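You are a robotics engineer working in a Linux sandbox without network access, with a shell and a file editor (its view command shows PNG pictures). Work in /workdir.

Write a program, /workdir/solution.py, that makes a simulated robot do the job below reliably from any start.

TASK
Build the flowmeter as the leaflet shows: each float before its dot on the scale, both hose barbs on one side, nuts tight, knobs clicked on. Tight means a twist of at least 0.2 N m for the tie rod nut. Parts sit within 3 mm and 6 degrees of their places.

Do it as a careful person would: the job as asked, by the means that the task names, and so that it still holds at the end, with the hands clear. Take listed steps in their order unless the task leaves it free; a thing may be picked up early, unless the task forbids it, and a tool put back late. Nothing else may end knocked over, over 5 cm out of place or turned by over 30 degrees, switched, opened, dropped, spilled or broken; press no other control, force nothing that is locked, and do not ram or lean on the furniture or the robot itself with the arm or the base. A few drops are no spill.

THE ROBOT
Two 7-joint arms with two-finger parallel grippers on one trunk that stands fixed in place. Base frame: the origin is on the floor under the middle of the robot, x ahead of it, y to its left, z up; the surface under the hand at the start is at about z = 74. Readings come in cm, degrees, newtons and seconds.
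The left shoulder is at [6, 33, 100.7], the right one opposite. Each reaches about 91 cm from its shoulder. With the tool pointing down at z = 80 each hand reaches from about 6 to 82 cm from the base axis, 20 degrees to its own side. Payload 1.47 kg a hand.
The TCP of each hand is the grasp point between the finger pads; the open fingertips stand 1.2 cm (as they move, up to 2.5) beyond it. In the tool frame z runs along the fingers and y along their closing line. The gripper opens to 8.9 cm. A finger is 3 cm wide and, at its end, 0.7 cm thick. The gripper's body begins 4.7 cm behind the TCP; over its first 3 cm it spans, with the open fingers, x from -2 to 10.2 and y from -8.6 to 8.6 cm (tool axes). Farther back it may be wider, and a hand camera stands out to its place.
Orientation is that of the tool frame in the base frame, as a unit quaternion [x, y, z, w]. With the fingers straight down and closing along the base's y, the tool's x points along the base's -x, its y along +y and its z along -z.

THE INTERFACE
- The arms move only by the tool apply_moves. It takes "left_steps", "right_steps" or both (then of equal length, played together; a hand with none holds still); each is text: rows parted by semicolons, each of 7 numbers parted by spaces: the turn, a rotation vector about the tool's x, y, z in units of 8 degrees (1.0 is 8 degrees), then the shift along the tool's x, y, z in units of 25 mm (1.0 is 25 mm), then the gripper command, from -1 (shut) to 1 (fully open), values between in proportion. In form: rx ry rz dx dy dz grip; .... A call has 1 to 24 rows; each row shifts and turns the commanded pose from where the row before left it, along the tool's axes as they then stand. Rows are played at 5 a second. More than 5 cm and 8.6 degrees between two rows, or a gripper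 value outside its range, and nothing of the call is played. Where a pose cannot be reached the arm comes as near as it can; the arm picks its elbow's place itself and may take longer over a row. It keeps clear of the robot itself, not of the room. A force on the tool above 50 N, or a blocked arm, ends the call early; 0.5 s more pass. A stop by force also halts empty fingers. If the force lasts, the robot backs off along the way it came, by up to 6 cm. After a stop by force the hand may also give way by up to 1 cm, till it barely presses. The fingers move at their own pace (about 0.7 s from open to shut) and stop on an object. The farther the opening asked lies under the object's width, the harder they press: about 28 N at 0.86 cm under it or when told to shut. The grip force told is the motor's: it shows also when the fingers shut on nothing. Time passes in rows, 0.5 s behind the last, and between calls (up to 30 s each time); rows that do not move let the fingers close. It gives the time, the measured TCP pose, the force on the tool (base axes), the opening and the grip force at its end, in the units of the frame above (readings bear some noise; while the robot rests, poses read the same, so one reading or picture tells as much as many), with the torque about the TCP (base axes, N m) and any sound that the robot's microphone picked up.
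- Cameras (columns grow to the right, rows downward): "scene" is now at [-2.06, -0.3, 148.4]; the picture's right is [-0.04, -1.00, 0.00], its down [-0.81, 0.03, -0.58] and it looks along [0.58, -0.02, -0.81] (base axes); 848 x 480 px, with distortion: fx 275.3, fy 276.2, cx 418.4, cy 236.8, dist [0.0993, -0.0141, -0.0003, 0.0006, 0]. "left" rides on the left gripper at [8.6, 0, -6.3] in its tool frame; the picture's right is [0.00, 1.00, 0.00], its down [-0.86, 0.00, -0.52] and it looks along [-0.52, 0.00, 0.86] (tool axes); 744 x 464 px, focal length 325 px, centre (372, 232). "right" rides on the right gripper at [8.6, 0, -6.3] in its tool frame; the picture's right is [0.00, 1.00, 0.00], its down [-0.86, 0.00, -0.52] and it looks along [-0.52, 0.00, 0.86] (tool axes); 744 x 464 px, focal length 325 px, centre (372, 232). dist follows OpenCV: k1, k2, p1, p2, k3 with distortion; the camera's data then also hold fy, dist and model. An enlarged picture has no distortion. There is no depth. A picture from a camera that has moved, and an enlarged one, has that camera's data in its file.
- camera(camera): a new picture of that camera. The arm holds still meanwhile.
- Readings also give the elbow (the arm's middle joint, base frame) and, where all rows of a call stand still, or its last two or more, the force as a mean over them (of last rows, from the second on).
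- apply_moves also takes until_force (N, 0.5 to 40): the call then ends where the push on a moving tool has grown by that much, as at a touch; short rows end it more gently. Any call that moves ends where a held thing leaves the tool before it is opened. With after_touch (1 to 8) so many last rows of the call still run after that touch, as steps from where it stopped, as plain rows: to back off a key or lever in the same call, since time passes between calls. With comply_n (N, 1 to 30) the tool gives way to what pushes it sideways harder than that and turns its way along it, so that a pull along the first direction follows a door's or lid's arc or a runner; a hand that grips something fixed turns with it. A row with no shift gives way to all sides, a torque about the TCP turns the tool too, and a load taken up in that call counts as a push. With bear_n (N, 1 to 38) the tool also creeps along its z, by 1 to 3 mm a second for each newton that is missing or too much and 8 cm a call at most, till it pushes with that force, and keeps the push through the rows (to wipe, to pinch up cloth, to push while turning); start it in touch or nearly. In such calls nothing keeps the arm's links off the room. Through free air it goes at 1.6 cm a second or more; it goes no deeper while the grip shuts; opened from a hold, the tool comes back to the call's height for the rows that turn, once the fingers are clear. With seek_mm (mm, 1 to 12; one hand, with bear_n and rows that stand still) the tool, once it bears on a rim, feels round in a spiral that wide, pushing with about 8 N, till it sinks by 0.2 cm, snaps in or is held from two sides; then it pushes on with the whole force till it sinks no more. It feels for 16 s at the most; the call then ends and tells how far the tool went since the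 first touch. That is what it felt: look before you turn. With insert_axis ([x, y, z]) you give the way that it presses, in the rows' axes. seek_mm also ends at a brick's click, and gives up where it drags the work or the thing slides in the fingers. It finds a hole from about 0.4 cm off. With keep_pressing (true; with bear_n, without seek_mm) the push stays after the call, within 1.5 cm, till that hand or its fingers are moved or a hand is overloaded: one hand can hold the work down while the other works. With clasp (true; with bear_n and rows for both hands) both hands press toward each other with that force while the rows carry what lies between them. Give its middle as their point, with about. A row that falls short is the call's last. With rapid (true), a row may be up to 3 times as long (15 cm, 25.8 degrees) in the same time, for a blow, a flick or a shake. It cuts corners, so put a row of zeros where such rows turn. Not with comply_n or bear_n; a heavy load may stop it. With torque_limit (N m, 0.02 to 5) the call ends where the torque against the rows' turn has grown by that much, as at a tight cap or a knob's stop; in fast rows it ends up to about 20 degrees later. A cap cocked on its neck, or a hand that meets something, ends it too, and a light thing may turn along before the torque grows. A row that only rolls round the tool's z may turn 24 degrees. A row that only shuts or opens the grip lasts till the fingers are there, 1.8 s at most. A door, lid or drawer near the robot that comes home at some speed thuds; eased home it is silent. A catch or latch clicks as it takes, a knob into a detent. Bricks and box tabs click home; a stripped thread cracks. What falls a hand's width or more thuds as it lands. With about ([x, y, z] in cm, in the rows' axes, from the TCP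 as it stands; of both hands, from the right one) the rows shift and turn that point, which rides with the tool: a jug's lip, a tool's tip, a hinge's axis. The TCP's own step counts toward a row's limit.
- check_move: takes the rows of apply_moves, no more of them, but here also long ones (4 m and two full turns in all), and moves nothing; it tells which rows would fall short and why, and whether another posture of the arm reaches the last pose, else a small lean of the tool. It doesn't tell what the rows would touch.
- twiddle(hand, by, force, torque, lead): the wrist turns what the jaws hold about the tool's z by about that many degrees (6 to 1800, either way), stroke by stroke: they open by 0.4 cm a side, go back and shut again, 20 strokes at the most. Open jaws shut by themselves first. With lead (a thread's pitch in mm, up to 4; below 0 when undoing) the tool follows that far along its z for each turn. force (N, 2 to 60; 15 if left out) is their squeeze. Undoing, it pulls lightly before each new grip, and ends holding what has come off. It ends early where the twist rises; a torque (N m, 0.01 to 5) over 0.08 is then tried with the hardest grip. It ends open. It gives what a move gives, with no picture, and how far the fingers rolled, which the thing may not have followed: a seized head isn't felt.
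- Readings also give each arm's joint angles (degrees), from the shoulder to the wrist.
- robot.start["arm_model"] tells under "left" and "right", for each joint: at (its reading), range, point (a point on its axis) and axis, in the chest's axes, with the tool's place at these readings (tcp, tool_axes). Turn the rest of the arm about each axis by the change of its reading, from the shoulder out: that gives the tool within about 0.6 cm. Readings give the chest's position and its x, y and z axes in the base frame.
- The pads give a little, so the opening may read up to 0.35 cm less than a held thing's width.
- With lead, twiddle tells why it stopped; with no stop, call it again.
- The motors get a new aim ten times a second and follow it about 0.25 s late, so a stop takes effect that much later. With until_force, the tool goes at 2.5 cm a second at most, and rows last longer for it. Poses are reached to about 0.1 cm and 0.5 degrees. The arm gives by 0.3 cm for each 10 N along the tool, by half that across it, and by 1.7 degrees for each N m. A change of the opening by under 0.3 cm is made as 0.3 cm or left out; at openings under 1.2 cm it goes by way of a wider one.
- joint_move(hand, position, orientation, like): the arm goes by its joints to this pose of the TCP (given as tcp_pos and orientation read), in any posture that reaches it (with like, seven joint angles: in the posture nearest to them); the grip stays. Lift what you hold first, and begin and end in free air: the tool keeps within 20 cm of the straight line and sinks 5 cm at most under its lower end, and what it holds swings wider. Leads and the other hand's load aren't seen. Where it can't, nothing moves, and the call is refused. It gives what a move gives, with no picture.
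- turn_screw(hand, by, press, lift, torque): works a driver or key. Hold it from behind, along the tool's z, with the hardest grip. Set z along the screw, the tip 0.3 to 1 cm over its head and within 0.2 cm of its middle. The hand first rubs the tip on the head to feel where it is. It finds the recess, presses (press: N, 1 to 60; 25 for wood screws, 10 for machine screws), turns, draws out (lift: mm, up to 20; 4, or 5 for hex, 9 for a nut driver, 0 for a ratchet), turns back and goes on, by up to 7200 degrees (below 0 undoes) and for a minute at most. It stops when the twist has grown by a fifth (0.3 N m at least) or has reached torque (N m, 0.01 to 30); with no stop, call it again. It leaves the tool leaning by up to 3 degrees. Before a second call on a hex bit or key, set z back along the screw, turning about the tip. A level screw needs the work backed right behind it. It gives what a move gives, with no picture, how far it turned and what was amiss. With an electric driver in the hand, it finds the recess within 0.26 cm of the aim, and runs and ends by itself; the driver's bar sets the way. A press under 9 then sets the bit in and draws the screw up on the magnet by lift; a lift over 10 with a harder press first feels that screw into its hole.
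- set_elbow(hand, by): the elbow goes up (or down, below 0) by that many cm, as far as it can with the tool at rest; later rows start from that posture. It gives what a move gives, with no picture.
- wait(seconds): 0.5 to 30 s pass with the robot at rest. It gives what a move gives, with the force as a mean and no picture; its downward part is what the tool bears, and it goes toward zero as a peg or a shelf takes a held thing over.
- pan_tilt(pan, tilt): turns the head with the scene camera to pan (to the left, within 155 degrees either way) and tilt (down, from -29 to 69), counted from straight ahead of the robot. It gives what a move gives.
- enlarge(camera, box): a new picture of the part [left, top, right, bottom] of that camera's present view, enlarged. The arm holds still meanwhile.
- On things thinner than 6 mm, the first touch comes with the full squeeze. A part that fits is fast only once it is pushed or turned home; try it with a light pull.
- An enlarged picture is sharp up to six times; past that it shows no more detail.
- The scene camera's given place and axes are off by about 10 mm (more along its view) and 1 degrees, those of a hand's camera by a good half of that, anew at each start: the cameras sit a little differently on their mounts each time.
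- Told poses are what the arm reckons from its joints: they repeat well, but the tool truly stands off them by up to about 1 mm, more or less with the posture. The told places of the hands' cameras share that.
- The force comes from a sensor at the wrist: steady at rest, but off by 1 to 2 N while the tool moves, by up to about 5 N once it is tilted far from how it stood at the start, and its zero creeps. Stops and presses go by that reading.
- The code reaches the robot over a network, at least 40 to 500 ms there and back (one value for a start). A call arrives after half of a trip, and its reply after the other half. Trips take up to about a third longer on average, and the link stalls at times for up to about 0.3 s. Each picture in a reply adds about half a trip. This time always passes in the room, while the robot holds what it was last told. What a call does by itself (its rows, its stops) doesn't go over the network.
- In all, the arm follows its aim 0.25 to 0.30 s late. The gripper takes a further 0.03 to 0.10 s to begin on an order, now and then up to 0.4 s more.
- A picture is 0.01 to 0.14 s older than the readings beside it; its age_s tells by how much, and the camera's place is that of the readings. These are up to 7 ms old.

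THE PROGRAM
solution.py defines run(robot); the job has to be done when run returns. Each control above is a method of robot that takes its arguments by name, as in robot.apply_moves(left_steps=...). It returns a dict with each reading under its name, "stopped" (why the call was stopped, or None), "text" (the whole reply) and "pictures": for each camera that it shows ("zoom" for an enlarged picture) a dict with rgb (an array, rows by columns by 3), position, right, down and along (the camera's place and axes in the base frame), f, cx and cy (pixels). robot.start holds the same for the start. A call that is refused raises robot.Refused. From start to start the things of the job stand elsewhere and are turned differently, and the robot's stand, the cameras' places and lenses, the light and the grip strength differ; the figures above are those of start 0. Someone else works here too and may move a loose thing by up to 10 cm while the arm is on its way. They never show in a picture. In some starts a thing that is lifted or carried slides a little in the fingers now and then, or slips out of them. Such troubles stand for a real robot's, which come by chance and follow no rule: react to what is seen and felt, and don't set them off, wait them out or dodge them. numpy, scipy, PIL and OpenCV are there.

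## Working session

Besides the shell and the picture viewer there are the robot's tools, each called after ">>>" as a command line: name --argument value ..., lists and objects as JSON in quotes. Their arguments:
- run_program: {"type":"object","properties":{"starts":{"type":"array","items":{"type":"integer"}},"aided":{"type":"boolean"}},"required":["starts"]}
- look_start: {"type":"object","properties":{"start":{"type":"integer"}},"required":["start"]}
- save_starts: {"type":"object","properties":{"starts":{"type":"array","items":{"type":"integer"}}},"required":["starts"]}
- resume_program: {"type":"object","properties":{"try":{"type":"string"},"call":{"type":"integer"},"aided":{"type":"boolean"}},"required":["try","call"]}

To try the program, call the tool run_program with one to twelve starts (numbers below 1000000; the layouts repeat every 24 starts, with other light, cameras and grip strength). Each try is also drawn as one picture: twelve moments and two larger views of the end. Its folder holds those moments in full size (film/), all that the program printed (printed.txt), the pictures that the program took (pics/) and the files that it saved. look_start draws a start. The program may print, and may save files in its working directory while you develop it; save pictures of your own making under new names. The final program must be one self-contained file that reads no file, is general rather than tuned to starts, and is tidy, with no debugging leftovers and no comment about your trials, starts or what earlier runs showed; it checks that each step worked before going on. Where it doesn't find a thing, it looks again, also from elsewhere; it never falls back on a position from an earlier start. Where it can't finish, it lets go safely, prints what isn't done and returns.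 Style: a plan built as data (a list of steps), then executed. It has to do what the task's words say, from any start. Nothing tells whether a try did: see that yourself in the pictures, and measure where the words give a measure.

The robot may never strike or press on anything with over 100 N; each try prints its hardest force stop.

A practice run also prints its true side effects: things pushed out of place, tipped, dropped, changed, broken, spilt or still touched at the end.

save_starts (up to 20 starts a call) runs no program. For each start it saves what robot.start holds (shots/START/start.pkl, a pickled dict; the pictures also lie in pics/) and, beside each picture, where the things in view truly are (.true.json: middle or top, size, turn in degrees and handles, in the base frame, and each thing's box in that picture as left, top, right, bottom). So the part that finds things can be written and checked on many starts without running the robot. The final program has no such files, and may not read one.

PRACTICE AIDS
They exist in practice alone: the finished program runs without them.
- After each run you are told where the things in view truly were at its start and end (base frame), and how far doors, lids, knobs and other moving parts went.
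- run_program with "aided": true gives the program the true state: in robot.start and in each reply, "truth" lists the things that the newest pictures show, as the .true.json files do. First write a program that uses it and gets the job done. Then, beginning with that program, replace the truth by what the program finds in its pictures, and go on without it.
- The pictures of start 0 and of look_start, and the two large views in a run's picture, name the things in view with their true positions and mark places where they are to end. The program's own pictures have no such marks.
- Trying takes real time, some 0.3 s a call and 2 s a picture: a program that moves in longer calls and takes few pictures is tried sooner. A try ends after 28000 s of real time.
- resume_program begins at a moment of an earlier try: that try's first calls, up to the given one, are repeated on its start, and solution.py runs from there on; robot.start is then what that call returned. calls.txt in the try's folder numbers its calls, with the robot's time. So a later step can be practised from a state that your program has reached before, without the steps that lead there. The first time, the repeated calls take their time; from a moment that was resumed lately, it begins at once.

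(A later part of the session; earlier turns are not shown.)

```bash
cd /workdir; sed -n 260,500p src/09_skills.py; cat src/10_plan.py
```

```text
        target, self.watch = place @ arm.load.pose, place[:3, 3]
        for along, across in SEARCH:
            target = self.take_aim(arm, goal, target)
            if self.insert(arm, goal, frame(along * np.cross(place[:3, 1], Z) + across * place[:3, 1]) @ target):
                return target
            arm.back_off()
        raise Setback(f"the {arm.load.kind.name} does not go in")

    def let_go(self, arm):
        """Opens the fingers and lifts them clear. Gives the thing as it is thought to stand."""
        thing = Thing(arm.load.kind, arm.pose @ arm.load.pose)
        arm.load = None
        self.bench.things.append(thing)
        arm.grip(thing.kind.release)
        arm.rise(3.0)
        return thing

    def set_down(self, arm, halt):
        self.deliver(arm, halt)
        thing = self.let_go(arm)
        thing.pose = shift(z=TABLE - carry(thing.pose, thing.kind.shape.cloud)[:, 2].min()) @ thing.pose

    def put_away(self, arm):
        """Sets the load down on a free spot, the way up that it is held."""
        held = Thing(arm.load.kind, arm.pose @ arm.load.pose)
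        upright = frame(rotation=arm.load.pose[:3, :3])
        for halt in self.planner.halts(held, stance_of(FINGERS_DOWN @ upright), [arm]):
            if self.planner.placing(arm, halt) is not None:
                return self.set_down(arm, halt)
        raise Setback(f"there is no room to put down the {held.kind.name}")

    def recover(self):
        """Gets the hands clear after a setback, and looks for whatever has gone missing."""
        slipped = None
        for arm in self.arms:
            if arm.load and not arm.holds(arm.load.kind):
                self.bench.last[arm.load.kind] = arm.pose @ arm.load.pose
                slipped, arm.load, self.watch = arm.load.kind, None, arm.pose[:3, 3]
            arm.back_off()
        for kind in STOCK:
            if kind is slipped or not self.accounted_for(kind):
                self.search(kind)
        for arm in self.carriers():
            if arm.tries != 1 and arm.load.kind not in PLATES:
                self.put_away(arm)

    def give_up(self):
        """Frees the hands and parks them, as far as that can be done."""
        for arm in self.arms:
            with suppress(Setback):
                arm.back_off()
                if arm.load and arm.holds(arm.load.kind):
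                    self.put_away(arm)
            with suppress(Setback):
                if arm.load:
                    arm.feel(shift(z=TABLE - arm.aim[2, 3]) @ arm.aim, 3, 0.4)
                    self.let_go(arm)
                self.park(arm)


class Builder(Handler):
    """The skills that the plan's steps name. Each one checks its work and raises Setback if it has failed."""

    def look_round(self):
        """Calibrates the hands' cameras and finds the things of the job."""
        views = [arm.calibrate() for arm in self.arms if arm.mount is MOUNT]
        self.survey(lambda _: all(map(self.accounted_for, STOCK)) and self.bench.dots, views=views)
        self.need(BASE)

    def draw_near(self):
        """Draws the base within easy reach by its tie rods, first moving aside whatever is in the way."""
        for _ in range(14):
            base, = self.need(BASE)
            course = self.planner.course(base)
            if course is None:
                break
            if course.in_the_way:
                self.move_aside(course.in_the_way[0], base.middle, course.ground)
            else:
                self.tow(base, course)

    def tow(self, base, course):
        arm, rod, on_base, self.watch = course.arm, course.rod * X, inverse(base.pose) @ course.grip, base.middle
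        log("tow", course.rod, course.bearing, course.length, arm.side, lean_of(course.grip))  # DEV
        self.travel(arm, shift(z=ROD_LOOK_HEIGHT) @ course.grip, ROD.opening)
        self.refit(base, [arm.look()])
        self.close_on(arm, base.pose @ on_base, ROD)
        start = arm.pose
        way = carry(base.pose @ tow(course.rod, course.bearing, course.length), rod) - carry(base.pose, rod)
        try:
            stopped = arm.feel(frame(way) @ arm.aim, 25, 0.45)
        finally:
            self.bench.move(base, base.pose @ tow(course.rod, course.bearing, apart(start, arm.pose)[0]))
            arm.grip(ROD.release)
        arm.back_off()
        self.refit(base, [arm.look()], (0.8, 0.8, 0, 0, 0, 20), base.pose @ frame(rod))
        if stopped:
            raise Setback("the base met something on its way")

    def place(self, seat):
        """Puts a part into its seat, fetching it unless a hand still holds it. Gives the arm and the part's aim."""
        for _ in range(5):
            base, = self.need(BASE)
            goal = seat_goal(seat, base.pose)
            for arm in self.carriers():
                arm.tries += 1
                return arm, self.deliver(arm, goal)
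            things = self.need(seat.kind)
            if lies_flat(things[0]) and not self.planner.transfer(things[0], goal):
                self.slide_out(things[0], goal)
                continue
            transfer = self.fetch([thing for thing in things if thing.on is base] or things,
                                  partial(self.planner.transfer, goal=goal), partial(self.planner.detour, goal=goal))
            if transfer.goal is not goal:
                self.set_down(transfer.arm, transfer.goal)
        raise Setback(f"the {seat.kind.name} does not come to stand as it should")

    def book(self, thing, seat):
        """Notes a part as built in."""
        base = self.bench.one(BASE)
        spin = heading_of(base.pose[:3, :3].T @ thing.pose[:3, 0]) if thing.kind.round else 0
        thing.pose, thing.on, thing.seat, thing.fallen = base.pose @ flat(*seat.place, spin), base, seat, False

    def sight_part(self, arm, thing):
        """Looks for a part at its seat. Tells whether it is in it, and gives its pose if it shows elsewhere nearby."""
        kind, seated = thing.kind, thing.pose
        middle = carry(seated, (kind.shape.middle if kind in FLOATS else kind.shape.high)[2] * Z)
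        view = arm.look(middle, 7) if kind.round else arm.look()
        if kind in FLOATS:
            share = (view.lookup(view.picture.classify(1.5), carry(seated, kind.shape.cloud)) == kind.colour).mean()
            log("float", share)  # DEV
            return share > 0.2, None
        view, yaw = view.behind(self.neighbours(thing)), 0.5 * (not kind.round)
        best = fit([view], kind.shape, seated, (0.15, 0.15, 0.15, 0, 0, 0), (0, 0, 0, 1.5, 1.5, yaw), seated)
        log("verify", kind.name, best, inverse(seated) @ best.pose)  # DEV
        if best.support < 0.7:
            best = prefer(best, fit([view], kind.shape, seated @ shift(z=0.7), (0.6, 0.6, 0.8, 6, 6, 0),
                                    (0, 0, 0, 0, 0, yaw), seated, 5), 0.15)
            log("wide", kind.name, best, inverse(seated) @ best.pose)  # DEV
        if best.support < 0.55:
            return False, None
        distance, angle = apart(seated, best.pose)
        return distance < 0.35 and angle < 5, best.pose

    def check_seat(self, thing):
        """As sight_part, but from other sides too if need be."""
        (base,), seat, found = self.need(BASE), thing.seat, None
        arm = min(self.arms, key=lambda arm: np.linalg.norm(arm.pose[:3, 3] - thing.middle))
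        top = carry(base.pose, (*seat.place[:2], max(seat.mouth, seat.place[2] + thing.kind.shape.high[2])))
        facing = (lambda ways: np.abs(ways @ base.pose[:3, 1]) > 0.33) if thing.kind in PLATES else None
        for look in range(3):
            if look or facing or np.linalg.norm(arm.pose[:3, 3] - top) > 9:
                self.refit(base, [self.look_at(arm, top, facing)])
            sits, pose = self.sight_part(arm, thing)
            if sits:
                return True, pose
            found = found if pose is None else pose
        return False, found

    def confirm(self, seat):
        """Checks that a part sits in its seat. If not, it counts as loose again."""
        thing = self.bench.occupant(seat)
        sits, pose = self.check_seat(thing)
        if sits:
            return
        if pose is not None:
            thing.pose, thing.seat = pose, None
            raise Setback(f"the {thing.kind.name} does not sit right")
        self.bench.forget(thing)
        found = self.search(thing.kind, limit=4)
        if found is None:
            print(f"The {thing.kind.name} was felt to go in, but it does not show clearly.")
            self.bench.things.append(thing)
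        elif np.linalg.norm(found.middle - thing.middle) < 0.35 and angle_between(found.pose[:3, 2], Z) < 5:
            self.book(found, seat)
        else:
            raise Setback(f"the {thing.kind.name} has fallen off")

    def install(self, seat):
        arm, _ = self.place(seat)
        self.book(self.let_go(arm), seat)

    def drop_float(self, seat):
        """Installs the float that has the colour of the scale's dot behind that tube."""
        if not self.survey(lambda _: self.bench.dots, self.need(SCALE)[0].middle):
            raise Setback("the dots on the scale cannot be read")
        seat = replace(seat, kind=self.bench.dots[seat.place[0]])
        if not self.accounted_for(seat.kind):
            fallen_in = Thing(seat.kind, np.eye(4))
            self.book(fallen_in, seat)
            if self.check_seat(fallen_in)[0]:
                self.bench.things.append(fallen_in)
                return
        self.install(seat)

    def screw_on(self, seat):
        """Starts a nut on its rod, centres the hand on the rod, and turns until the twist has risen."""
        arm, target = self.place(seat)
        nut, arm.load, stopped = arm.load, None, None
        log("nut hold", nut.pose)  # DEV
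        for angle in (240, 1440, 1440, 1440, 1440, 1440):
            stopped = self.link.call("twiddle", hand=arm.side, by=angle, force=20, torque=NUT_TORQUE_NM,
                                     lead=NUT_PITCH_MM)["stopped"]
            arm.aim, arm.opening = arm.pose, arm.width
            log("twiddle", extra(self.link.readings), (arm.pose @ nut.pose - target)[:3, 3], arm.pose[:2, 3] - target[:2, 3])  # DEV
            if stopped or (arm.pose @ nut.pose)[2, 3] < target[2, 3] - seat.drop - 0.5:
                break
            arm.follow([flat(*target[:2, 3], arm.aim[2, 3], heading_of(arm.aim[:3, 0])) @ turn(X, 180)])
        arm.load = nut
        thing = self.let_go(arm)
        if "twist" not in (stopped or ""):
            self.bench.forget(thing)
            raise Setback("the nut has not become tight")
        self.book(thing, seat)

    def click_on(self, seat):
        """Sets a knob on its stem and presses it with the shut fingers until it is heard to snap on."""
        self.link.sounds = ""
        arm, target = self.place(seat)
        thing = self.let_go(arm)
        thing.on = self.bench.one(BASE)
        on_top = frame(carry(target, KNOB.shape.high[2] * Z), arm.aim[:3, :3]) @ shift(z=-fingertip(0))
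        arm.grip(0.0)
        arm.follow([shift(z=0.8) @ on_top], step=1.0)
        at_rest = arm.read("force")
        arm.feel(shift(z=-1.2) @ on_top, 6, 0.12)
        for _ in range(14):
            push = arm.read("force") - at_rest
            log("press", self.link.sounds, arm.pose[:3, 3] - on_top[:3, 3], push)  # DEV
            if self.link.clicked() or push[2] > KNOB_PRESS or arm.play([shift(*0.03 * push[:2], -0.3) @ arm.aim]):
                break
        arm.follow([shift(z=2.0) @ on_top], step=1.0)
        arm.grip(KNOB.release)
        if not self.link.clicked():
            raise Setback("the knob has not clicked on")
        self.book(thing, seat)

    def stand_back(self):
        for arm in self.arms:
            self.park(arm)


# ---------------------------------------------------------------- the plan

@dataclass
class Step:
    name: str
    skill: callable
    seat: Seat = None


ATTEMPTS = 12
PLAN = [
    Step("look round", Builder.look_round),
    Step("base within reach", Builder.draw_near),
    *(Step(f"seal cup {n}", Builder.install, Seat(CUP, (x, 0, FLOOR), DECK, DECK, drop=0.35, firm=False))
      for n, x in enumerate(COLUMNS, 1)),
    *(Step(f"flow tube {n}", Builder.install, Seat(TUBE, (x, 0, 2.6), 4.5, 4.5, into=CUP, lean=40))
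      for n, x in enumerate(COLUMNS, 1)),
    *(Step(f"float {n}", Builder.drop_float, Seat(None, (x, 0, 5.2), 13.1, 13.1, 0.85, TUBE, 7.3, firm=False, push=5))
      for n, x in enumerate(COLUMNS, 1)),
    *(Step(f"float stop {n}", Builder.install, Seat(STOP, (x, 0, 12.4), 13.1, 13.1, 0.45, TUBE))
      for n, x in enumerate(COLUMNS, 1)),
    Step("tube guard", Builder.install, Seat(GUARD, (0, -SLOT, FLOOR), DECK, DECK, lean=50, push=4)),
    Step("scale plate", Builder.install, Seat(SCALE, (0, SLOT, FLOOR), DECK, DECK, lean=50, push=4)),
    Step("valve block", Builder.install, Seat(BLOCK, (0, 0, SHOULDER), ROD_TOP, SHOULDER, lean=40, push=6)),
    *(Step(f"nut {n}", Builder.screw_on, Seat(NUT, (x, 0, 15.7), ROD_TOP, ROD_TOP, drop=0.7, lean=1, push=4))
      for n, x in enumerate(RODS, 1)),
    *(Step(f"knob {n}", Builder.click_on, Seat(KNOB, (x, 0, 16.15), 17.1, 16.5, into=BLOCK, drop=0.35, lean=1))
      for n, x in enumerate(COLUMNS, 1)),
    Step("stand back", Builder.stand_back),
]


def carry_out(builder, step):
    """Does a step, and begins it anew after each setback. Tells whether it is done."""
    builder.planner.shunned = []
    mark(builder, step)  # DEV
    for attempt in range(ATTEMPTS):
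        try:
            if attempt:
                builder.recover()
            if step.seat is None:
                step.skill(builder)
                return True
            if not builder.bench.occupant(step.seat):
                step.skill(builder, step.seat)
            builder.confirm(step.seat)
            return True
        except Setback as setback:
            print(f"{step.name}: {setback}")
    return False


def run(robot):
    builder = Builder(robot)
    steps = begin(builder, PLAN)  # DEV
    for number, step in enumerate(steps):
        if not carry_out(builder, step):
            builder.give_up()
            print("Not done:", ", ".join(step.name for step in PLAN[number:]))
            return
    print("The flowmeter is built.")
```

```bash
cd /workdir; cat dev/fake.py; cat dev/last.sh; cat dev/t21.py; cat dev/drops.py; cat dev/hooks.py; cat build.py
```

```text
exec(open('/workdir/dev/common.py').read())
KINDS={k.name:k for k in SMALL+LARGE}
class FakeArm:
    def __init__(s,S,h):
        s.side=h; s.chain=Chain(S['arm_model'][h],frame(S['chest position'],np.array(S['chest axes']).T)); s.posture=np.array([0,10,0,100,0,80,0.]); s.aim=s.chain.forward(s.posture[None])[0][0]; s.parked=True; s.load=None
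def layout(n):
    L,rim=pickle.load(open('/workdir/tmp/benches.pkl','rb'))[n]; B=Bench(); B.rim=rim; B.bare=B.inland(GROUND)>0
    for name,p in L:
        k=KINDS[name]; t=Thing(k,p)
        if k.colour and any(o.kind.colour and np.linalg.norm(o.middle-t.middle)<2 for o in B.things): continue
        B.things+=[t]+[Thing(h,p@q,t) for h,q in k.holds]
    S=shot(n); return B,[FakeArm(S,h) for h in('left','right')]
def plot(B,arms,extra=(),title=''):
    s=4; im=np.full((100*s,150*s,3),255,np.uint8); P=lambda p:np.round(np.stack([(75-p[...,1])*s,(90-p[...,0])*s],-1)).astype(np.int32)
    for u in P(GROUND[B.inland(GROUND)>0]): cv2.circle(im,tuple(map(int,u)),2,(235,225,200),-1)
    for a in arms:
        for r in(62,66): cv2.circle(im,tuple(map(int,P(a.chain.shoulder))),r*s,(200,200,255),1)
        cv2.circle(im,tuple(map(int,P(a.chain.shoulder))),10*s,(100,100,100),1)
    for t in B.things:
        col=tuple(map(int,PAL[t.kind.colour])) if t.kind.colour not in(0,WHITE) else (120,120,120)
        for h in t.kind.shape.hulls: cv2.polylines(im,[cv2.convexHull(P(carry(t.pose,h)))],True,col,1,cv2.LINE_AA)
    for sh,p,col in extra:
        for h in sh.hulls: cv2.polylines(im,[cv2.convexHull(P(carry(p,h)))],True,col,1,cv2.LINE_AA)
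    cv2.putText(im,title,(5,40),0,.7,(0,0,0),1); return im
class FakeRobot:
    class Refused(Exception): pass
    def __init__(s,start): s.start=start
def cell_at(R,call,st='end'):
    """a Builder with the readings after that call and the state named (or that of a picture call)"""
    S=dict(R.r['start']); b=Builder(FakeRobot(S))
    for c in R.calls[:call]: b.link.readings.update(c['reply'])
    full=R.states['end']; _load(b,full)
    if st!='end':
        d=R.states[st] if isinstance(st,str) else R.calls[st-1]['state']; bare=b.bench.bare; _load(b,d); b.bench.bare=bare
        for a,l in zip(b.arms,d['loads']): a.load=l and Thing(_KINDS[l[0]],l[1])
    for a in b.arms: a.aim=a.pose
    return b
cd /workdir; d=$(ls -d runs/* | tail -1); echo $d; cut -c1-${1:-220} $d/log.txt
exec(open('/workdir/dev/fake.py').read()); exec(open('/workdir/dev/drops_data.py').read())
C=drop_cases(); sel=list(map(int,sys.argv[1:])); ims=[]
F=pickle.load(open('tmp/tumbled.pkl','rb')) if os.path.exists('tmp/tumbled.pkl') else {}
for k,(R,name,s,calls,T) in enumerate(C):
    if sel and k not in sel: continue
    kind=_KINDS[s['kind']]; b=cell_at(R,s['span'][1],name); B,P=b.bench,b.planner
    for a in b.arms: a.load=None; a.aim=a.pose
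    if k not in F:
        F[k]=fit_tumbled([R.view(c) for c in calls[:4]],kind,s['last'],placed(B.near(s['near']*(1,1,0)+TABLE*Z))).pose; pickle.dump(F,open('tmp/tumbled.pkl','wb'))
    th=B.add_fallen(kind,F[k]); goal=seat_goal(next(x.seat for x in PLAN if x.seat and x.seat.kind is kind),B.one(BASE).pose); t0=time.time(); out=[]; extra_=[]
    tr=P.transfer(th,goal) or P.detour(th,goal)
    if not tr and not lies_flat(th):
        st=kind is BLOCK and stance_of(th.pose) and P.rolling(th) or P.dragging(th)
        out.append('drag '+(st and '%s lean %.0f way %s'%(st.arm.side,lean_of(st.start),st.motions[-1][:2,3]) or 'NONE'))
        if st:
            extra_.append((kind.shape,th.pose.copy(),(255,150,0))); extra_.append((fingers(0),st.start,(0,150,0))); th.pose=st.motions[-1]@th.pose
            if kind in PLATES and slant(th)>45: th.pose=laid(th,spot_of(th))
    if not tr and lies_flat(th):
        try:
            th.pose=laid(th,spot_of(th)); br=P.brink(th,goal); out.append('brink %s %.0fs'%(place_of(br),time.time()-t0))
            for _ in range(10):
                if max(np.divide(apart(spot_of(th),br),(.7,7)))<1: break
                way=P.slide_way(th,br); st=P.sliding(th,way); extra_.append((kind.shape,th.pose.copy(),(255,0,255)))
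                ground = carry(way[::4], grid(*[spaced(-5.4, 5.4, 1.2)] * 2, [0])).reshape(-1, 3); sw=Relief(ground+Z,.6)
                hit=[t for t in B.things if not t.on and t.kind in (*SMALL,BLOCK) and sw.at(t.middle)>TABLE]
                if hit: out.append('sweeps %s'%[t.kind.name for t in hit]); B.forget(*hit)
                if not st: out.append('NOSTROKE'); break
                out.append('%s%.0f'%(st.arm.side[0],lean_of(st.start))); th.pose=st.motions[-1]@th.pose; a=st.arm; a.aim=st.motions[-1]@st.start
            tr=P.transfer(th,goal)
        except Setback as e: out.append(str(e))
    if tr: extra_+=[(fingers(2.0),tr.pick,(0,150,0)),(BODY,tr.pick,(0,150,0))]
    print(k,s['kind'],T['tilt'],'%.0fs'%(time.time()-t0),out,tr and _fmt(tr)[:60],tr and tr.goal is goal,flush=True)
    if out: ims.append(plot(B,b.arms,extra_+[(kind.shape,th.pose,(255,0,0))],str(k)))
if ims: save('a',ims,3,600)

# DEV: lets a load go in mid-carry, to try the recovery
import random
_STEP = [None]
_mark = mark
def mark(b, step):
    _STEP[0] = step.name; _mark(b, step)
_follow = Arm.follow
def _drop_follow(self, *legs, step=4.5):
    share = DROPS.get(_STEP[0])
    if not (self.load and len(legs) == 3 and share is not None):
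        return _follow(self, *legs, step=step)
    del DROPS[_STEP[0]]
    start, targets = self.aim, []
    for leg in legs:
        if len(leg) > 1 or max(np.divide(apart(self.aim, leg[0]), (0.05, 0.3))) > 1:
            targets += [self.aim] * bool(targets) + self.rows_along(leg, step); self.aim = targets[-1]
    self.aim = start
    k = int(share * len(targets)); targets = (targets + [targets[-1]] * 4)[:k + 3]
    if len(targets) > 24:
        self.play(targets[:-24]); k -= len(targets) - 24; targets = targets[-24:]
    rows = []
    for n, target in enumerate(targets):
        change, self.aim = inverse(self.aim) @ target, target
        opening = 0.0 if n < k else self.load.kind.release
        rows.append(" ".join(f"{x:.6f}" for x in (*rotation_vector(change) / 8, *change[:3, 3] / 2.5, 2 * opening / FULL_OPENING - 1)))
    at = targets[min(k + 1, len(targets) - 1)] @ self.load.pose
    print('DROP', self.load.kind.name, 'share %.2f' % share, 'at', at[:3, 3] - TABLE * Z, 'in base', carry(inverse(_B[0].bench.one(BASE).pose), at[:3, 3]))
    self.link.call("apply_moves", **{f"{self.side}_steps": ";".join(rows)})
    self.grip(0.0); self.aim = self.pose; _B[0].dropped = at
    raise Setback("the held thing left the tool")
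Arm.follow = _drop_follow
DROPS = {}


# DEV hooks
import pickle, base64, zlib, time, builtins, traceback
np.set_printoptions(precision=2, suppress=True, linewidth=200)
_B = [None]; _REC = []; _LOG = []; _LOGGING = [False]
def extra(reply):
    return [l[:120] for l in reply['text'].split('\n') if l and not l.startswith(('left', 'right', 'time_s', 'chest', 'head pan'))]
def _fmt(a):
    if isinstance(a, Fit): return 'sup %.2f/%d' % (a.support, a.tested)
    if isinstance(a, Transfer): return '%s %s cost %.1f lean %.0f/%.0f pick %s hdg %.0f/%.0f hold %s to %s' % (a.arm.side, a.thing.kind.name, a.cost, lean_of(a.pick), lean_of(a.place), a.pick[:3, 3], heading_of(a.pick[:3, 0]), heading_of(a.place[:3, 0]), a.hold[:3, 3], a.place[:3, 3])
    if isinstance(a, np.ndarray) and a.shape == (4, 4): return '%s rot %s' % (a[:3, 3], rotation_vector(a).round(1))
    return str(a)
def _stamp():
    return '[%d %.0fs]' % (len(_REC), _B[0].link.readings['time_s']) if _B[0] else ''
def log(*a):
    line = ' '.join(['  ', _stamp(), *map(_fmt, a)])
    _LOG.append(line)
    if _LOGGING[0]: builtins.print(line)
def print(*a, **k):
    if _B[0]:
        _LOG.append('!! ' + _stamp() + ' ' + ' '.join(map(str, a))); a = (_stamp(), *a)
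    builtins.print(*a, **k)
_KINDS = {k.name: k for k in SMALL + LARGE + [TUBE, SCALE, GUARD]}
def _dump(b, full=True):
    T = b.bench.things; seats = [s.seat for s in PLAN]
    ix = lambda t: next((k for k, o in enumerate(T) if o is t), None)
    return dict(calls=len(_REC), things=[(t.kind.name, t.pose.copy(), ix(t.on), next((k for k, s in enumerate(seats) if s and s.place == t.seat.place), None) if t.seat else None, t.lost, t.fallen) for t in T],
                bare=np.packbits(b.bench.bare) if full else None, rim=b.bench.rim, dots={x: k.name for x, k in b.bench.dots.items()}, ahead=b.ahead, lasts={k.name: p for k, p in b.bench.last.items() if k.name in _KINDS},
                loads=[a.load and (a.load.kind.name, a.load.pose.copy()) for a in b.arms],
                arms=[dict(aim=a.aim, opening=a.opening, parked=a.parked, mount=a.mount, table=a.table, lens=a.lens) for a in b.arms])
def _load(b, d):
    T = [Thing(_KINDS[n], p, None, None if s is None else PLAN[s].seat, *l) for n, p, o, s, *l in d['things']]
    for t, e in zip(T, d['things']): t.on = None if e[2] is None else T[e[2]]
    b.bench.things = T; b.bench.rim = d['rim']; b.bench.dots = {x: _KINDS[n] for x, n in d.get('dots', {}).items()}; b.ahead = d['ahead']; b.watch = None
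    b.bench.last = {_KINDS[n]: p for n, p in d.get('lasts', {}).items()}
    if 'last' in d: b.bench.last[_KINDS[d['kind']]] = d['last']
    if d['bare'] is not None: b.bench.bare = np.unpackbits(d['bare'])[:len(GROUND)] > 0
    for a, e in zip(b.arms, d['arms']): a.__dict__.update(e)
_STATES = {}
def mark(b, step):
    _STATES[step.name] = _dump(b)
    _LOG.append('== %s  call %d  t %.0f cpu %.0f' % (step.name, len(_REC), b.link.readings['time_s'], time.process_time()))
_call = Link.call
def _rec_call(self, control, **kw):
    r = _call(self, control, **kw)
    e = {k: v for k, v in r.items() if k not in ('pictures', 'arm_model')}
    e['pictures'] = {c: {**{k: v for k, v in p.items() if k != 'rgb'}, 'sum': int(np.asarray(p['rgb'], np.int64).sum())} for c, p in r.get('pictures', {}).items()}
    _REC.append(dict(control=control, kw=kw, reply=e, aims=[a.aim for a in _B[0].arms], state=_dump(_B[0], False) if control in ('camera', 'enlarge') else None))
    x = [l for l in extra(r) if control in ('apply_moves', 'set_elbow', 'joint_move') and 'changed by as much' not in l]
    if x: log('  robot:', x)
    return r
Link.call = _rec_call
def begin(b, plan):
    _B[0] = b
    if RESUME:
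        d = pickle.loads(zlib.decompress(base64.b64decode(RESUME))); _load(b, d)
        if 'last' in d:
            for a in b.arms: a.aim, a.opening, a.parked = a.pose, a.width, False
    names = [s.name for s in plan]
    return [s for s in plan[names.index(FIRST.replace('after ', '')) if FIRST else 0:names.index(LAST) + 1 if LAST else None] if not any(s.name.startswith(k) for k in SKIP)]
_run = run
def run(robot):
    t = time.process_time()
    try:
        _run(robot)
    except Exception:
        print(traceback.format_exc()[-900:])
    finally:
        b = _B[0]; _STATES['end'] = _dump(b)
        print('END cpu %.0f' % (time.process_time() - t))
        start = {k: v for k, v in robot.start.items() if k != 'pictures'}
        open('log.txt', 'w').write('\n'.join(_LOG) + '\n')
        pickle.dump(dict(start=start, calls=_REC, states=_STATES, opts=(RESUME, FIRST, LAST, SKIP)), open('rec.pkl', 'wb'))
def told(b, kind):
    T = [t for t in b.link.readings.get('truth', []) if kind.name in t['name']]
    return 'TRUTH %s' % [(t['centre'], t['tilt']) for t in T] if T else ''
"""build.py [final] [first=STEP] [last=STEP] [skip=a,b] [from=RUNDIR]"""
import glob,sys,pickle,base64,zlib,re
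o=dict(a.split('=') if '=' in a else (a,1) for a in sys.argv[1:])
s=''.join(open(f).read() for f in sorted(glob.glob('/workdir/src/[0-9]*.py')))
if 'final' in o:
    s=s.replace("    steps = begin(builder, PLAN)  # DEV\n","").replace("for step in steps:","for step in PLAN:").replace("enumerate(steps)","enumerate(PLAN)")
    s=''.join(l for l in s.splitlines(True) if not l.rstrip().endswith('# DEV'))
else:
    res=None
    if 'from' in o:
        d=pickle.load(open(glob.glob('/workdir/runs/'+o['from']+'*/rec.pkl')[0],'rb'))['states'][o['first']]; res=base64.b64encode(zlib.compress(pickle.dumps(d))).decode(); print('resume at call',d['calls'])
    s+=open('/workdir/dev/hooks.py').read()+'RESUME, FIRST, LAST, SKIP = %r, %r, %r, %r\n'%(res,o.get('first'),o.get('last'),[k for k in o.get('skip','').split(',') if k])
if 'with' in o:
    s+=''.join(open('/workdir/dev/%s.py'%k).read() for k in o['with'].split(','))
open('/workdir/solution.py','w').write(s); compile(s,'s','exec'); print(len(s.splitlines()),'lines')
```

```bash
cd /workdir; ls runs/024_start111 | head -20; ls runs/024_start111/pics | head -50; cut -c1-260 runs/024_start111/log.txt | head -70
```

```text
calls.txt
film
film.png
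log.txt
pics
printed.txt
rec.pkl
solution.py
211_left.json
211_left.png
216_right.json
216_right.png
218_right.json
218_right.png
220_right.json
220_right.png
223_right.json
223_right.png
225_right.json
225_right.png
229_right.json
229_right.png
231_right.json
231_right.png
234_right.json
234_right.png
236_right.json
236_right.png
238_right.json
238_right.png
240_right.json
240_right.png
243_left.json
243_left.png
246_left.json
246_left.png
248_left.json
248_left.png
255_right.json
255_right.png
257_right.json
257_right.png
259_right.json
259_right.png
262_right.json
262_right.png
265_right.json
265_right.png
272_right.json
272_right.png
282_left.json
282_left.png
289_left.json
289_left.png
295_left.json
295_left.png
302_left.json
302_left.png
== scale plate  call 0  t 434 cpu 1
   [9 454s] tumbled (0.63, 301, array([ 47.04, -21.9 ,  74.1 ])) (0.36, 204, array([ 49.23, -36.35,  78.86])) (0.33, 297, array([ 50.37, -33.81,  79.91])) (0.38, 253, array([ 50.68, -34.18,  78.51])) (0.28, 340, array([ 49.94, -33.52,  80.83])) (0.32, 399, arr
   [9 454s] trace scale plate sup 0.64/301 [ 47.04 -21.89  74.13] (91, -149) TRUTH [([46.8, -22.3, 74.2], 90)]
   [11 468s] tumbled (0.44, 434, array([ 47.01, -22.05,  73.51])) (0.27, 490, array([ 49.59, -23.91,  79.44])) (0.39, 272, array([ 49.36, -36.01,  78.85])) (0.31, 386, array([ 21.72, -29.14,  79.13])) (0.35, 408, array([ 48.74, -34.99,  78.92])) (0.23, 506, ar
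   [11 468s] trace scale plate sup 0.43/458 [ 47.03 -22.05  73.38] (95, -149) TRUTH [([46.8, -22.3, 74.2], 90)]
   [13 479s] tumbled (0.38, 582, array([ 47.18, -22.43,  73.65])) (0.4, 601, array([ 39.48, -11.04,  79.77])) (0.24, 654, array([ 49.59, -23.97,  79.35])) (0.35, 386, array([ 24.69, -22.24,  79.08])) (0.34, 626, array([ 52.33, -12.93,  80.01])) (0.29, 541, arr
   [13 479s] trace scale plate sup 0.41/538 [ 39.48 -10.83  79.05] (17, 167) TRUTH [([46.8, -22.3, 74.2], 90)]
   [16 498s] tumbled (0.44, 523, array([ 46.7 , -22.25,  73.5 ])) (0.42, 560, array([ 61.8 , -13.71,  79.76])) (0.3, 475, array([ 52.  , -13.14,  79.35])) (0.36, 508, array([ 62.12, -12.97,  79.52])) (0.34, 339, array([ 63.73, -11.56,  77.7 ])) (0.28, 668, arr
   [16 498s] trace scale plate sup 0.47/525 [ 46.67 -22.25  73.48] (96, -149) TRUTH [([46.8, -22.3, 74.2], 90)]
   [18 508s] tumbled (0.46, 480, array([ 46.89, -22.62,  73.48])) (0.5, 569, array([ 61.72, -13.75,  79.75])) (0.39, 491, array([ 51.73, -13.04,  79.46])) (0.37, 507, array([ 61.93, -12.91,  79.39])) (0.36, 354, array([ 63.76, -14.17,  77.62])) (0.29, 357, arr
   [18 508s] trace scale plate sup 0.43/563 [ 61.88 -13.6   79.61] (115, 141) TRUTH [([46.8, -22.3, 74.2], 90)]
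   [31 557s] locate leaflet sup 0.53/1062 sup 0.52/1061 sup 0.27/1163 1
!! [33 566s] scale plate: no scale plate is to be found
   [43 595s] tumbled (0.45, 358, array([ 23.45, -22.31,  78.75])) (0.71, 171, array([ 47.25, -22.66,  73.78])) (0.46, 301, array([ 24.17, -18.34,  77.45])) (0.55, 310, array([37.47, -9.46, 79.04])) (0.54, 274, array([38.67, -9.72, 79.6 ])) (0.34, 354, array([3
   [43 595s] trace scale plate sup 0.74/171 [ 47.21 -22.68  73.77] (89, -150) TRUTH [([46.8, -22.3, 74.2], 90)]
   [46 609s] tumbled (0.42, 295, array([38.63, -8.82, 78.87])) (0.48, 331, array([38.43, -9.57, 79.69])) (0.32, 318, array([37.75, -8.86, 78.9 ])) (0.66, 214, array([ 46.85, -22.8 ,  73.7 ])) (0.41, 293, array([38.83, -8.23, 77.78])) (0.57, 377, array([38.73, 
   [46 609s] trace scale plate sup 0.59/217 [ 46.94 -22.62  73.4 ] (89, -150) TRUTH [([46.8, -22.3, 74.2], 90)]
   [48 631s] brink [ 22.4 -36.   74. ] rot [  -0.   -0. -155.] [ 20.5 -36.   74. ] rot [  0.   0. 180.]
   [48 631s] drag scale plate right 7.0 [ 47.44 -23.48  76.27] rot [-178.5   23.5    0. ] [ 38.11 -26.97  76.27] rot [-179.9    7.1    0. ]
   [55 654s] slid sup 0.98/202 [ 0.09 -0.72  0.  ] rot [ 0.   0.  -1.2] TRUTH [([37.8, -25.8, 74.2], 90)]
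   [55 654s] drag scale plate left 7.0 [ 38.34 -26.04  76.2 ] rot [148.4 -85.7  19.5] [ 29.44 -32.87  76.2 ] rot [155.4 -74.4  20.5]
   [64 689s] slid sup 0.96/172 [ 0.1  -0.19  0.  ] rot [ 0.   0.  -3.4] TRUTH [([29.1, -32.4, 74.2], 90)]
   [64 689s] drag scale plate left 7.0 [ 30.   -32.66  76.2 ] rot [  83.3 -144.3   11. ] [ 25.75 -35.    76.2 ] rot [150.4 -82.8  19.8]
   [70 709s] slid sup 0.93/169 [ 0.25 -0.33  0.  ] rot [ 0.   0.  -7.1] TRUTH [([24.8, -35.5, 74.2], 90)]
   [70 709s] drag scale plate left 7.0 [ 26.05 -34.95  76.2 ] rot [159.8  66.2 -21. ] [ 23.55 -35.16  76.2 ] rot [148.5  85.6 -19.5]
   [76 728s] slid sup 0.78/233 [-0.42  0.66  0.  ] rot [ 0.   0.  -3.4] TRUTH [([23.1, -36.4, 74.2], 90)]
   [76 728s] drag scale plate left 7.0 [ 24.23 -35.63  76.2 ] rot [148.4  85.7 -19.5] [ 23.52 -35.15  76.2 ] rot [145.6  89.9 -19.2]
   [82 744s] slid sup 0.77/230 [-0.3   0.47  0.  ] rot [ 0.   0.  -1.9] TRUTH [([22.9, -36.3, 74.2], 90)]
   [87 763s] brink [ 22.3  -41.25  74.  ] rot [  -0.   -0. -155.] [ 20.6  -41.25  74.  ] rot [  0.   0. 180.]
   [87 763s] drag scale plate right 7.0 [ 24.26 -36.03  76.2 ] rot [-175.   23.   23.] [ 23.68 -40.94  76.2 ] rot [-175.6   20.1   23.1]
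   [93 782s] slid sup 0.87/219 [-1.39 -0.9   0.  ] rot [ 0.   0.  -2.4] TRUTH [([23.0, -39.9, 74.2], 90)]
   [93 782s] drag scale plate right 7.0 [ 24.34 -39.88  76.2 ] rot [-148.4   85.7   19.5] [ 23.46 -41.24  76.2 ] rot [-150.4   82.8   19.8]
   [99 799s] slid sup 0.76/181 [-1.   -0.09  0.  ] rot [ 0.   0.  -2.5] TRUTH [([23.0, -40.6, 74.2], 90)]
   [99 799s] drag scale plate right 7.0 [ 24.56 -40.49  76.2 ] rot [-175.   23.   23.] [ 23.68 -40.93  76.2 ] rot [-175.8   19.3   23.1]
   [105 814s] slid sup 0.84/217 [-1.   -0.09  0.  ] rot [ 0.   0.  -2.6] TRUTH [([23.0, -40.7, 74.2], 90)]
   [105 814s] drag scale plate right 7.0 [ 24.34 -40.78  76.2 ] rot [-148.4   85.7   19.5] [ 23.47 -41.23  76.2 ] rot [-150.6   82.5   19.8]
   [111 831s] slid sup 0.77/186 [-1.02  0.09  0.  ] rot [ 0.   0.  -2.8] TRUTH [([23.1, -40.7, 74.2], 90)]
   [111 831s] drag scale plate right 7.0 [ 24.66 -40.65  76.2 ] rot [-175.   23.   23.] [ 23.68 -40.93  76.2 ] rot [-175.9   18.8   23.2]
   [117 847s] slid sup 0.79/181 [-0.9   0.04  0.  ] rot [ 0.   0.  -4.2] TRUTH [([22.9, -40.9, 74.2], 90)]
   [117 847s] drag scale plate right 7.0 [ 24.3  -40.97  76.2 ] rot [-148.4   85.7   19.5] [ 23.48 -41.23  76.2 ] rot [-151.8   80.4   20. ]
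   [123 862s] slid sup 0.77/181 [-0.78  0.19  0.  ] rot [ 0.   0.  -4.1] TRUTH [([22.9, -41.0, 74.2], 90)]
   [123 862s] drag scale plate right 7.0 [ 23.78 -41.64  76.02] rot [-93.9 122.4  25.2] [ 23.03 -41.74  76.02] rot [-98.5 119.4  26.4]
   [129 880s] slid sup 0.90/154 [-0.52  0.44  0.  ] rot [ 0.   0.  -4.4] TRUTH [([23.0, -41.1, 74.2], 90)]
   [130 887s] plan right scale plate cost 15.8 lean 52/31 pick [ 20.1  -40.85  81.97] hdg -47/166 hold [6.83 0.   8.75] to [37.12 -5.96 87.24]
!! [133 897s] scale plate: the right hand did not arrive: it fell short
   [141 914s] tumbled (0.43, 302, array([ 22.98, -40.48,  74.45])) (0.39, 363, array([ 23.3 , -41.53,  75.91])) (0.32, 392, array([ 23.64, -41.75,  76.52])) (0.54, 277, array([ 22.34, -53.66,  79.17])) (0.22, 425, array([ 18.93, -40.12,  82.19])) (0.25, 340, a
   [141 914s] trace scale plate sup 0.53/273 [ 22.36 -53.69  79.26] (163, -89) TRUTH [([23.0, -41.1, 74.2], 90)]
   [143 922s] tumbled (0.39, 427, array([ 23.23, -41.15,  73.97])) (0.53, 436, array([ 23.48, -41.66,  74.8 ])) (0.23, 513, array([ 18.93, -40.19,  82.23])) (0.44, 445, array([ 23.27, -41.54,  75.86])) (0.34, 396, array([ 17.91, -31.99,  78.87])) (0.42, 349, a
   [143 922s] trace scale plate sup 0.50/434 [ 23.26 -41.54  74.46] (90, -70) TRUTH [([23.0, -41.1, 74.2], 90)]
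   [145 933s] tumbled (0.37, 528, array([ 23.21, -41.2 ,  73.88])) (0.45, 543, array([ 23.48, -41.67,  74.81])) (0.34, 560, array([ 17.71, -33.43,  78.23])) (0.33, 622, array([ 17.8 , -34.81,  79.33])) (0.28, 534, array([ 17.86, -31.72,  78.78])) (0.43, 566, a
   [145 933s] trace scale plate sup 0.36/534 [ 23.17 -41.31  74.17] (90, -70) TRUTH [([23.0, -41.1, 74.2], 90)]
   [148 950s] tumbled (0.46, 461, array([ 23.22, -41.3 ,  74.  ])) (0.46, 498, array([ 23.26, -41.55,  74.49])) (0.31, 608, array([ 17.72, -33.43,  78.22])) (0.31, 663, array([ 17.8 , -35.26,  79.32])) (0.22, 578, array([ 17.82, -40.95,  78.71])) (0.43, 566, a
   [148 950s] trace scale plate sup 0.47/465 [ 23.24 -41.31  74.07] (91, -70) TRUTH [([23.0, -41.1, 74.2], 90)]
   [150 964s] tumbled (0.49, 404, array([ 23.19, -41.26,  73.94])) (0.47, 419, array([ 23.24, -41.5 ,  74.34])) (0.39, 402, array([ 23.01, -40.94,  73.42])) (0.28, 629, array([ 17.69, -33.14,  78.4 ])) (0.29, 691, array([ 17.99, -42.03,  79.29])) (0.26, 684, a
   [150 964s] trace scale plate sup 0.50/406 [ 23.21 -41.27  74.  ] (92, -71) TRUTH [([23.0, -41.1, 74.2], 90)]
   [173 1047s] crossing 0.711728420343935 [ 36.14 -15.23  74.27]
   [177 1055s] crossing 0.7288485068022358 [ 35.68 -14.81  73.57]
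   [178 1055s] fallen nut (np.float64(0.23), 166) (np.float64(0.18), 178) (np.float64(0.97), 0) (np.float64(0.97), 0) (np.float64(0.45), 180) (np.float64(0.51), 180) (np.float64(1.01), 0) (np.float64(1.01), 0)
   [178 1055s] study nut sup 1.01/481 [ 36.19 -14.99  74.63] 0 
   [203 1146s] tumbled (0.64, 291, array([ 22.97, -40.75,  74.11])) (0.33, 301, array([ 22.67, -40.54,  75.24])) (0.23, 387, array([ 16.87, -39.42,  80.92])) (0.31, 370, array([ 16.86, -38.49,  80.65])) (0.39, 217, array([ 46.82, -36.7 ,  78.28])) (0.47, 225, 
   [203 1146s] trace scale plate sup 0.63/291 [ 22.96 -40.74  74.16] (89, -70) TRUTH [([23.0, -41.1, 74.2], 90)]
   [205 1157s] tumbled (0.51, 398, array([ 23.24, -40.66,  73.95])) (0.46, 391, array([ 23.31, -41.36,  73.99])) (0.47, 401, array([ 21.06, -29.62,  80.19])) (0.48, 376, array([ 23.26, -40.65,  73.97])) (0.44, 399, array([ 21.2 , -26.74,  80.3 ])) (0.23, 418, 
   [205 1157s] trace scale plate sup 0.50/396 [ 23.24 -40.65  73.88] (86, -69) TRUTH [([23.0, -41.1, 74.2], 90)]
   [206 1172s] plan right scale plate cost 18.0 lean 52/31 pick [ 20.33 -39.99  81.28] hdg -47/166 hold [6.83 0.   8.75] to [36.66 -6.23 87.23]
!! [209 1182s] scale plate: the right hand did not arrive: it fell short
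   [218 1206s] tumbled (0.52, 222, array([ 22.71, -41.12,  73.97])) (0.3, 449, array([ 17.19, -37.1 ,  80.95])) (0.27, 315, array([ 20.19, -18.22,  79.5 ])) (0.33, 422, array([ 19.05, -36.03,  81.17])) (0.35, 385, array([ 17.21, -30.34,  79.36])) (0.25, 404, a
   [218 1206s] trace scale plate sup 0.61/225 [ 22.63 -41.5   74.15] (91, -70) TRUTH [([23.0, -41.1, 74.2], 90)]
   [220 1216s] tumbled (0.46, 271, array([ 22.72, -41.13,  73.98])) (0.24, 553, array([ 19.99, -38.77,  80.13])) (0.15, 530, array([ 19.12, -36.42,  79.15])) (0.2, 513, array([ 20.45, -40.3 ,  80.96])) (0.29, 469, array([ 18.75, -32.44,  78.29])) (0.24, 632, a
   [220 1216s] trace scale plate sup 0.46/246 [ 22.67 -41.26  73.55] (95, -71) TRUTH [([23.0, -41.1, 74.2], 90)]
   [222 1231s] tumbled (0.46, 314, array([ 22.9 , -41.25,  73.64])) (0.28, 646, array([ 17.45, -30.92,  79.82])) (0.29, 426, array([ 20.2 , -18.23,  79.45])) (0.29, 653, array([ 17.4 , -31.86,  79.24])) (0.26, 625, array([ 17.53, -27.53,  79.65])) (0.29, 745, 
```

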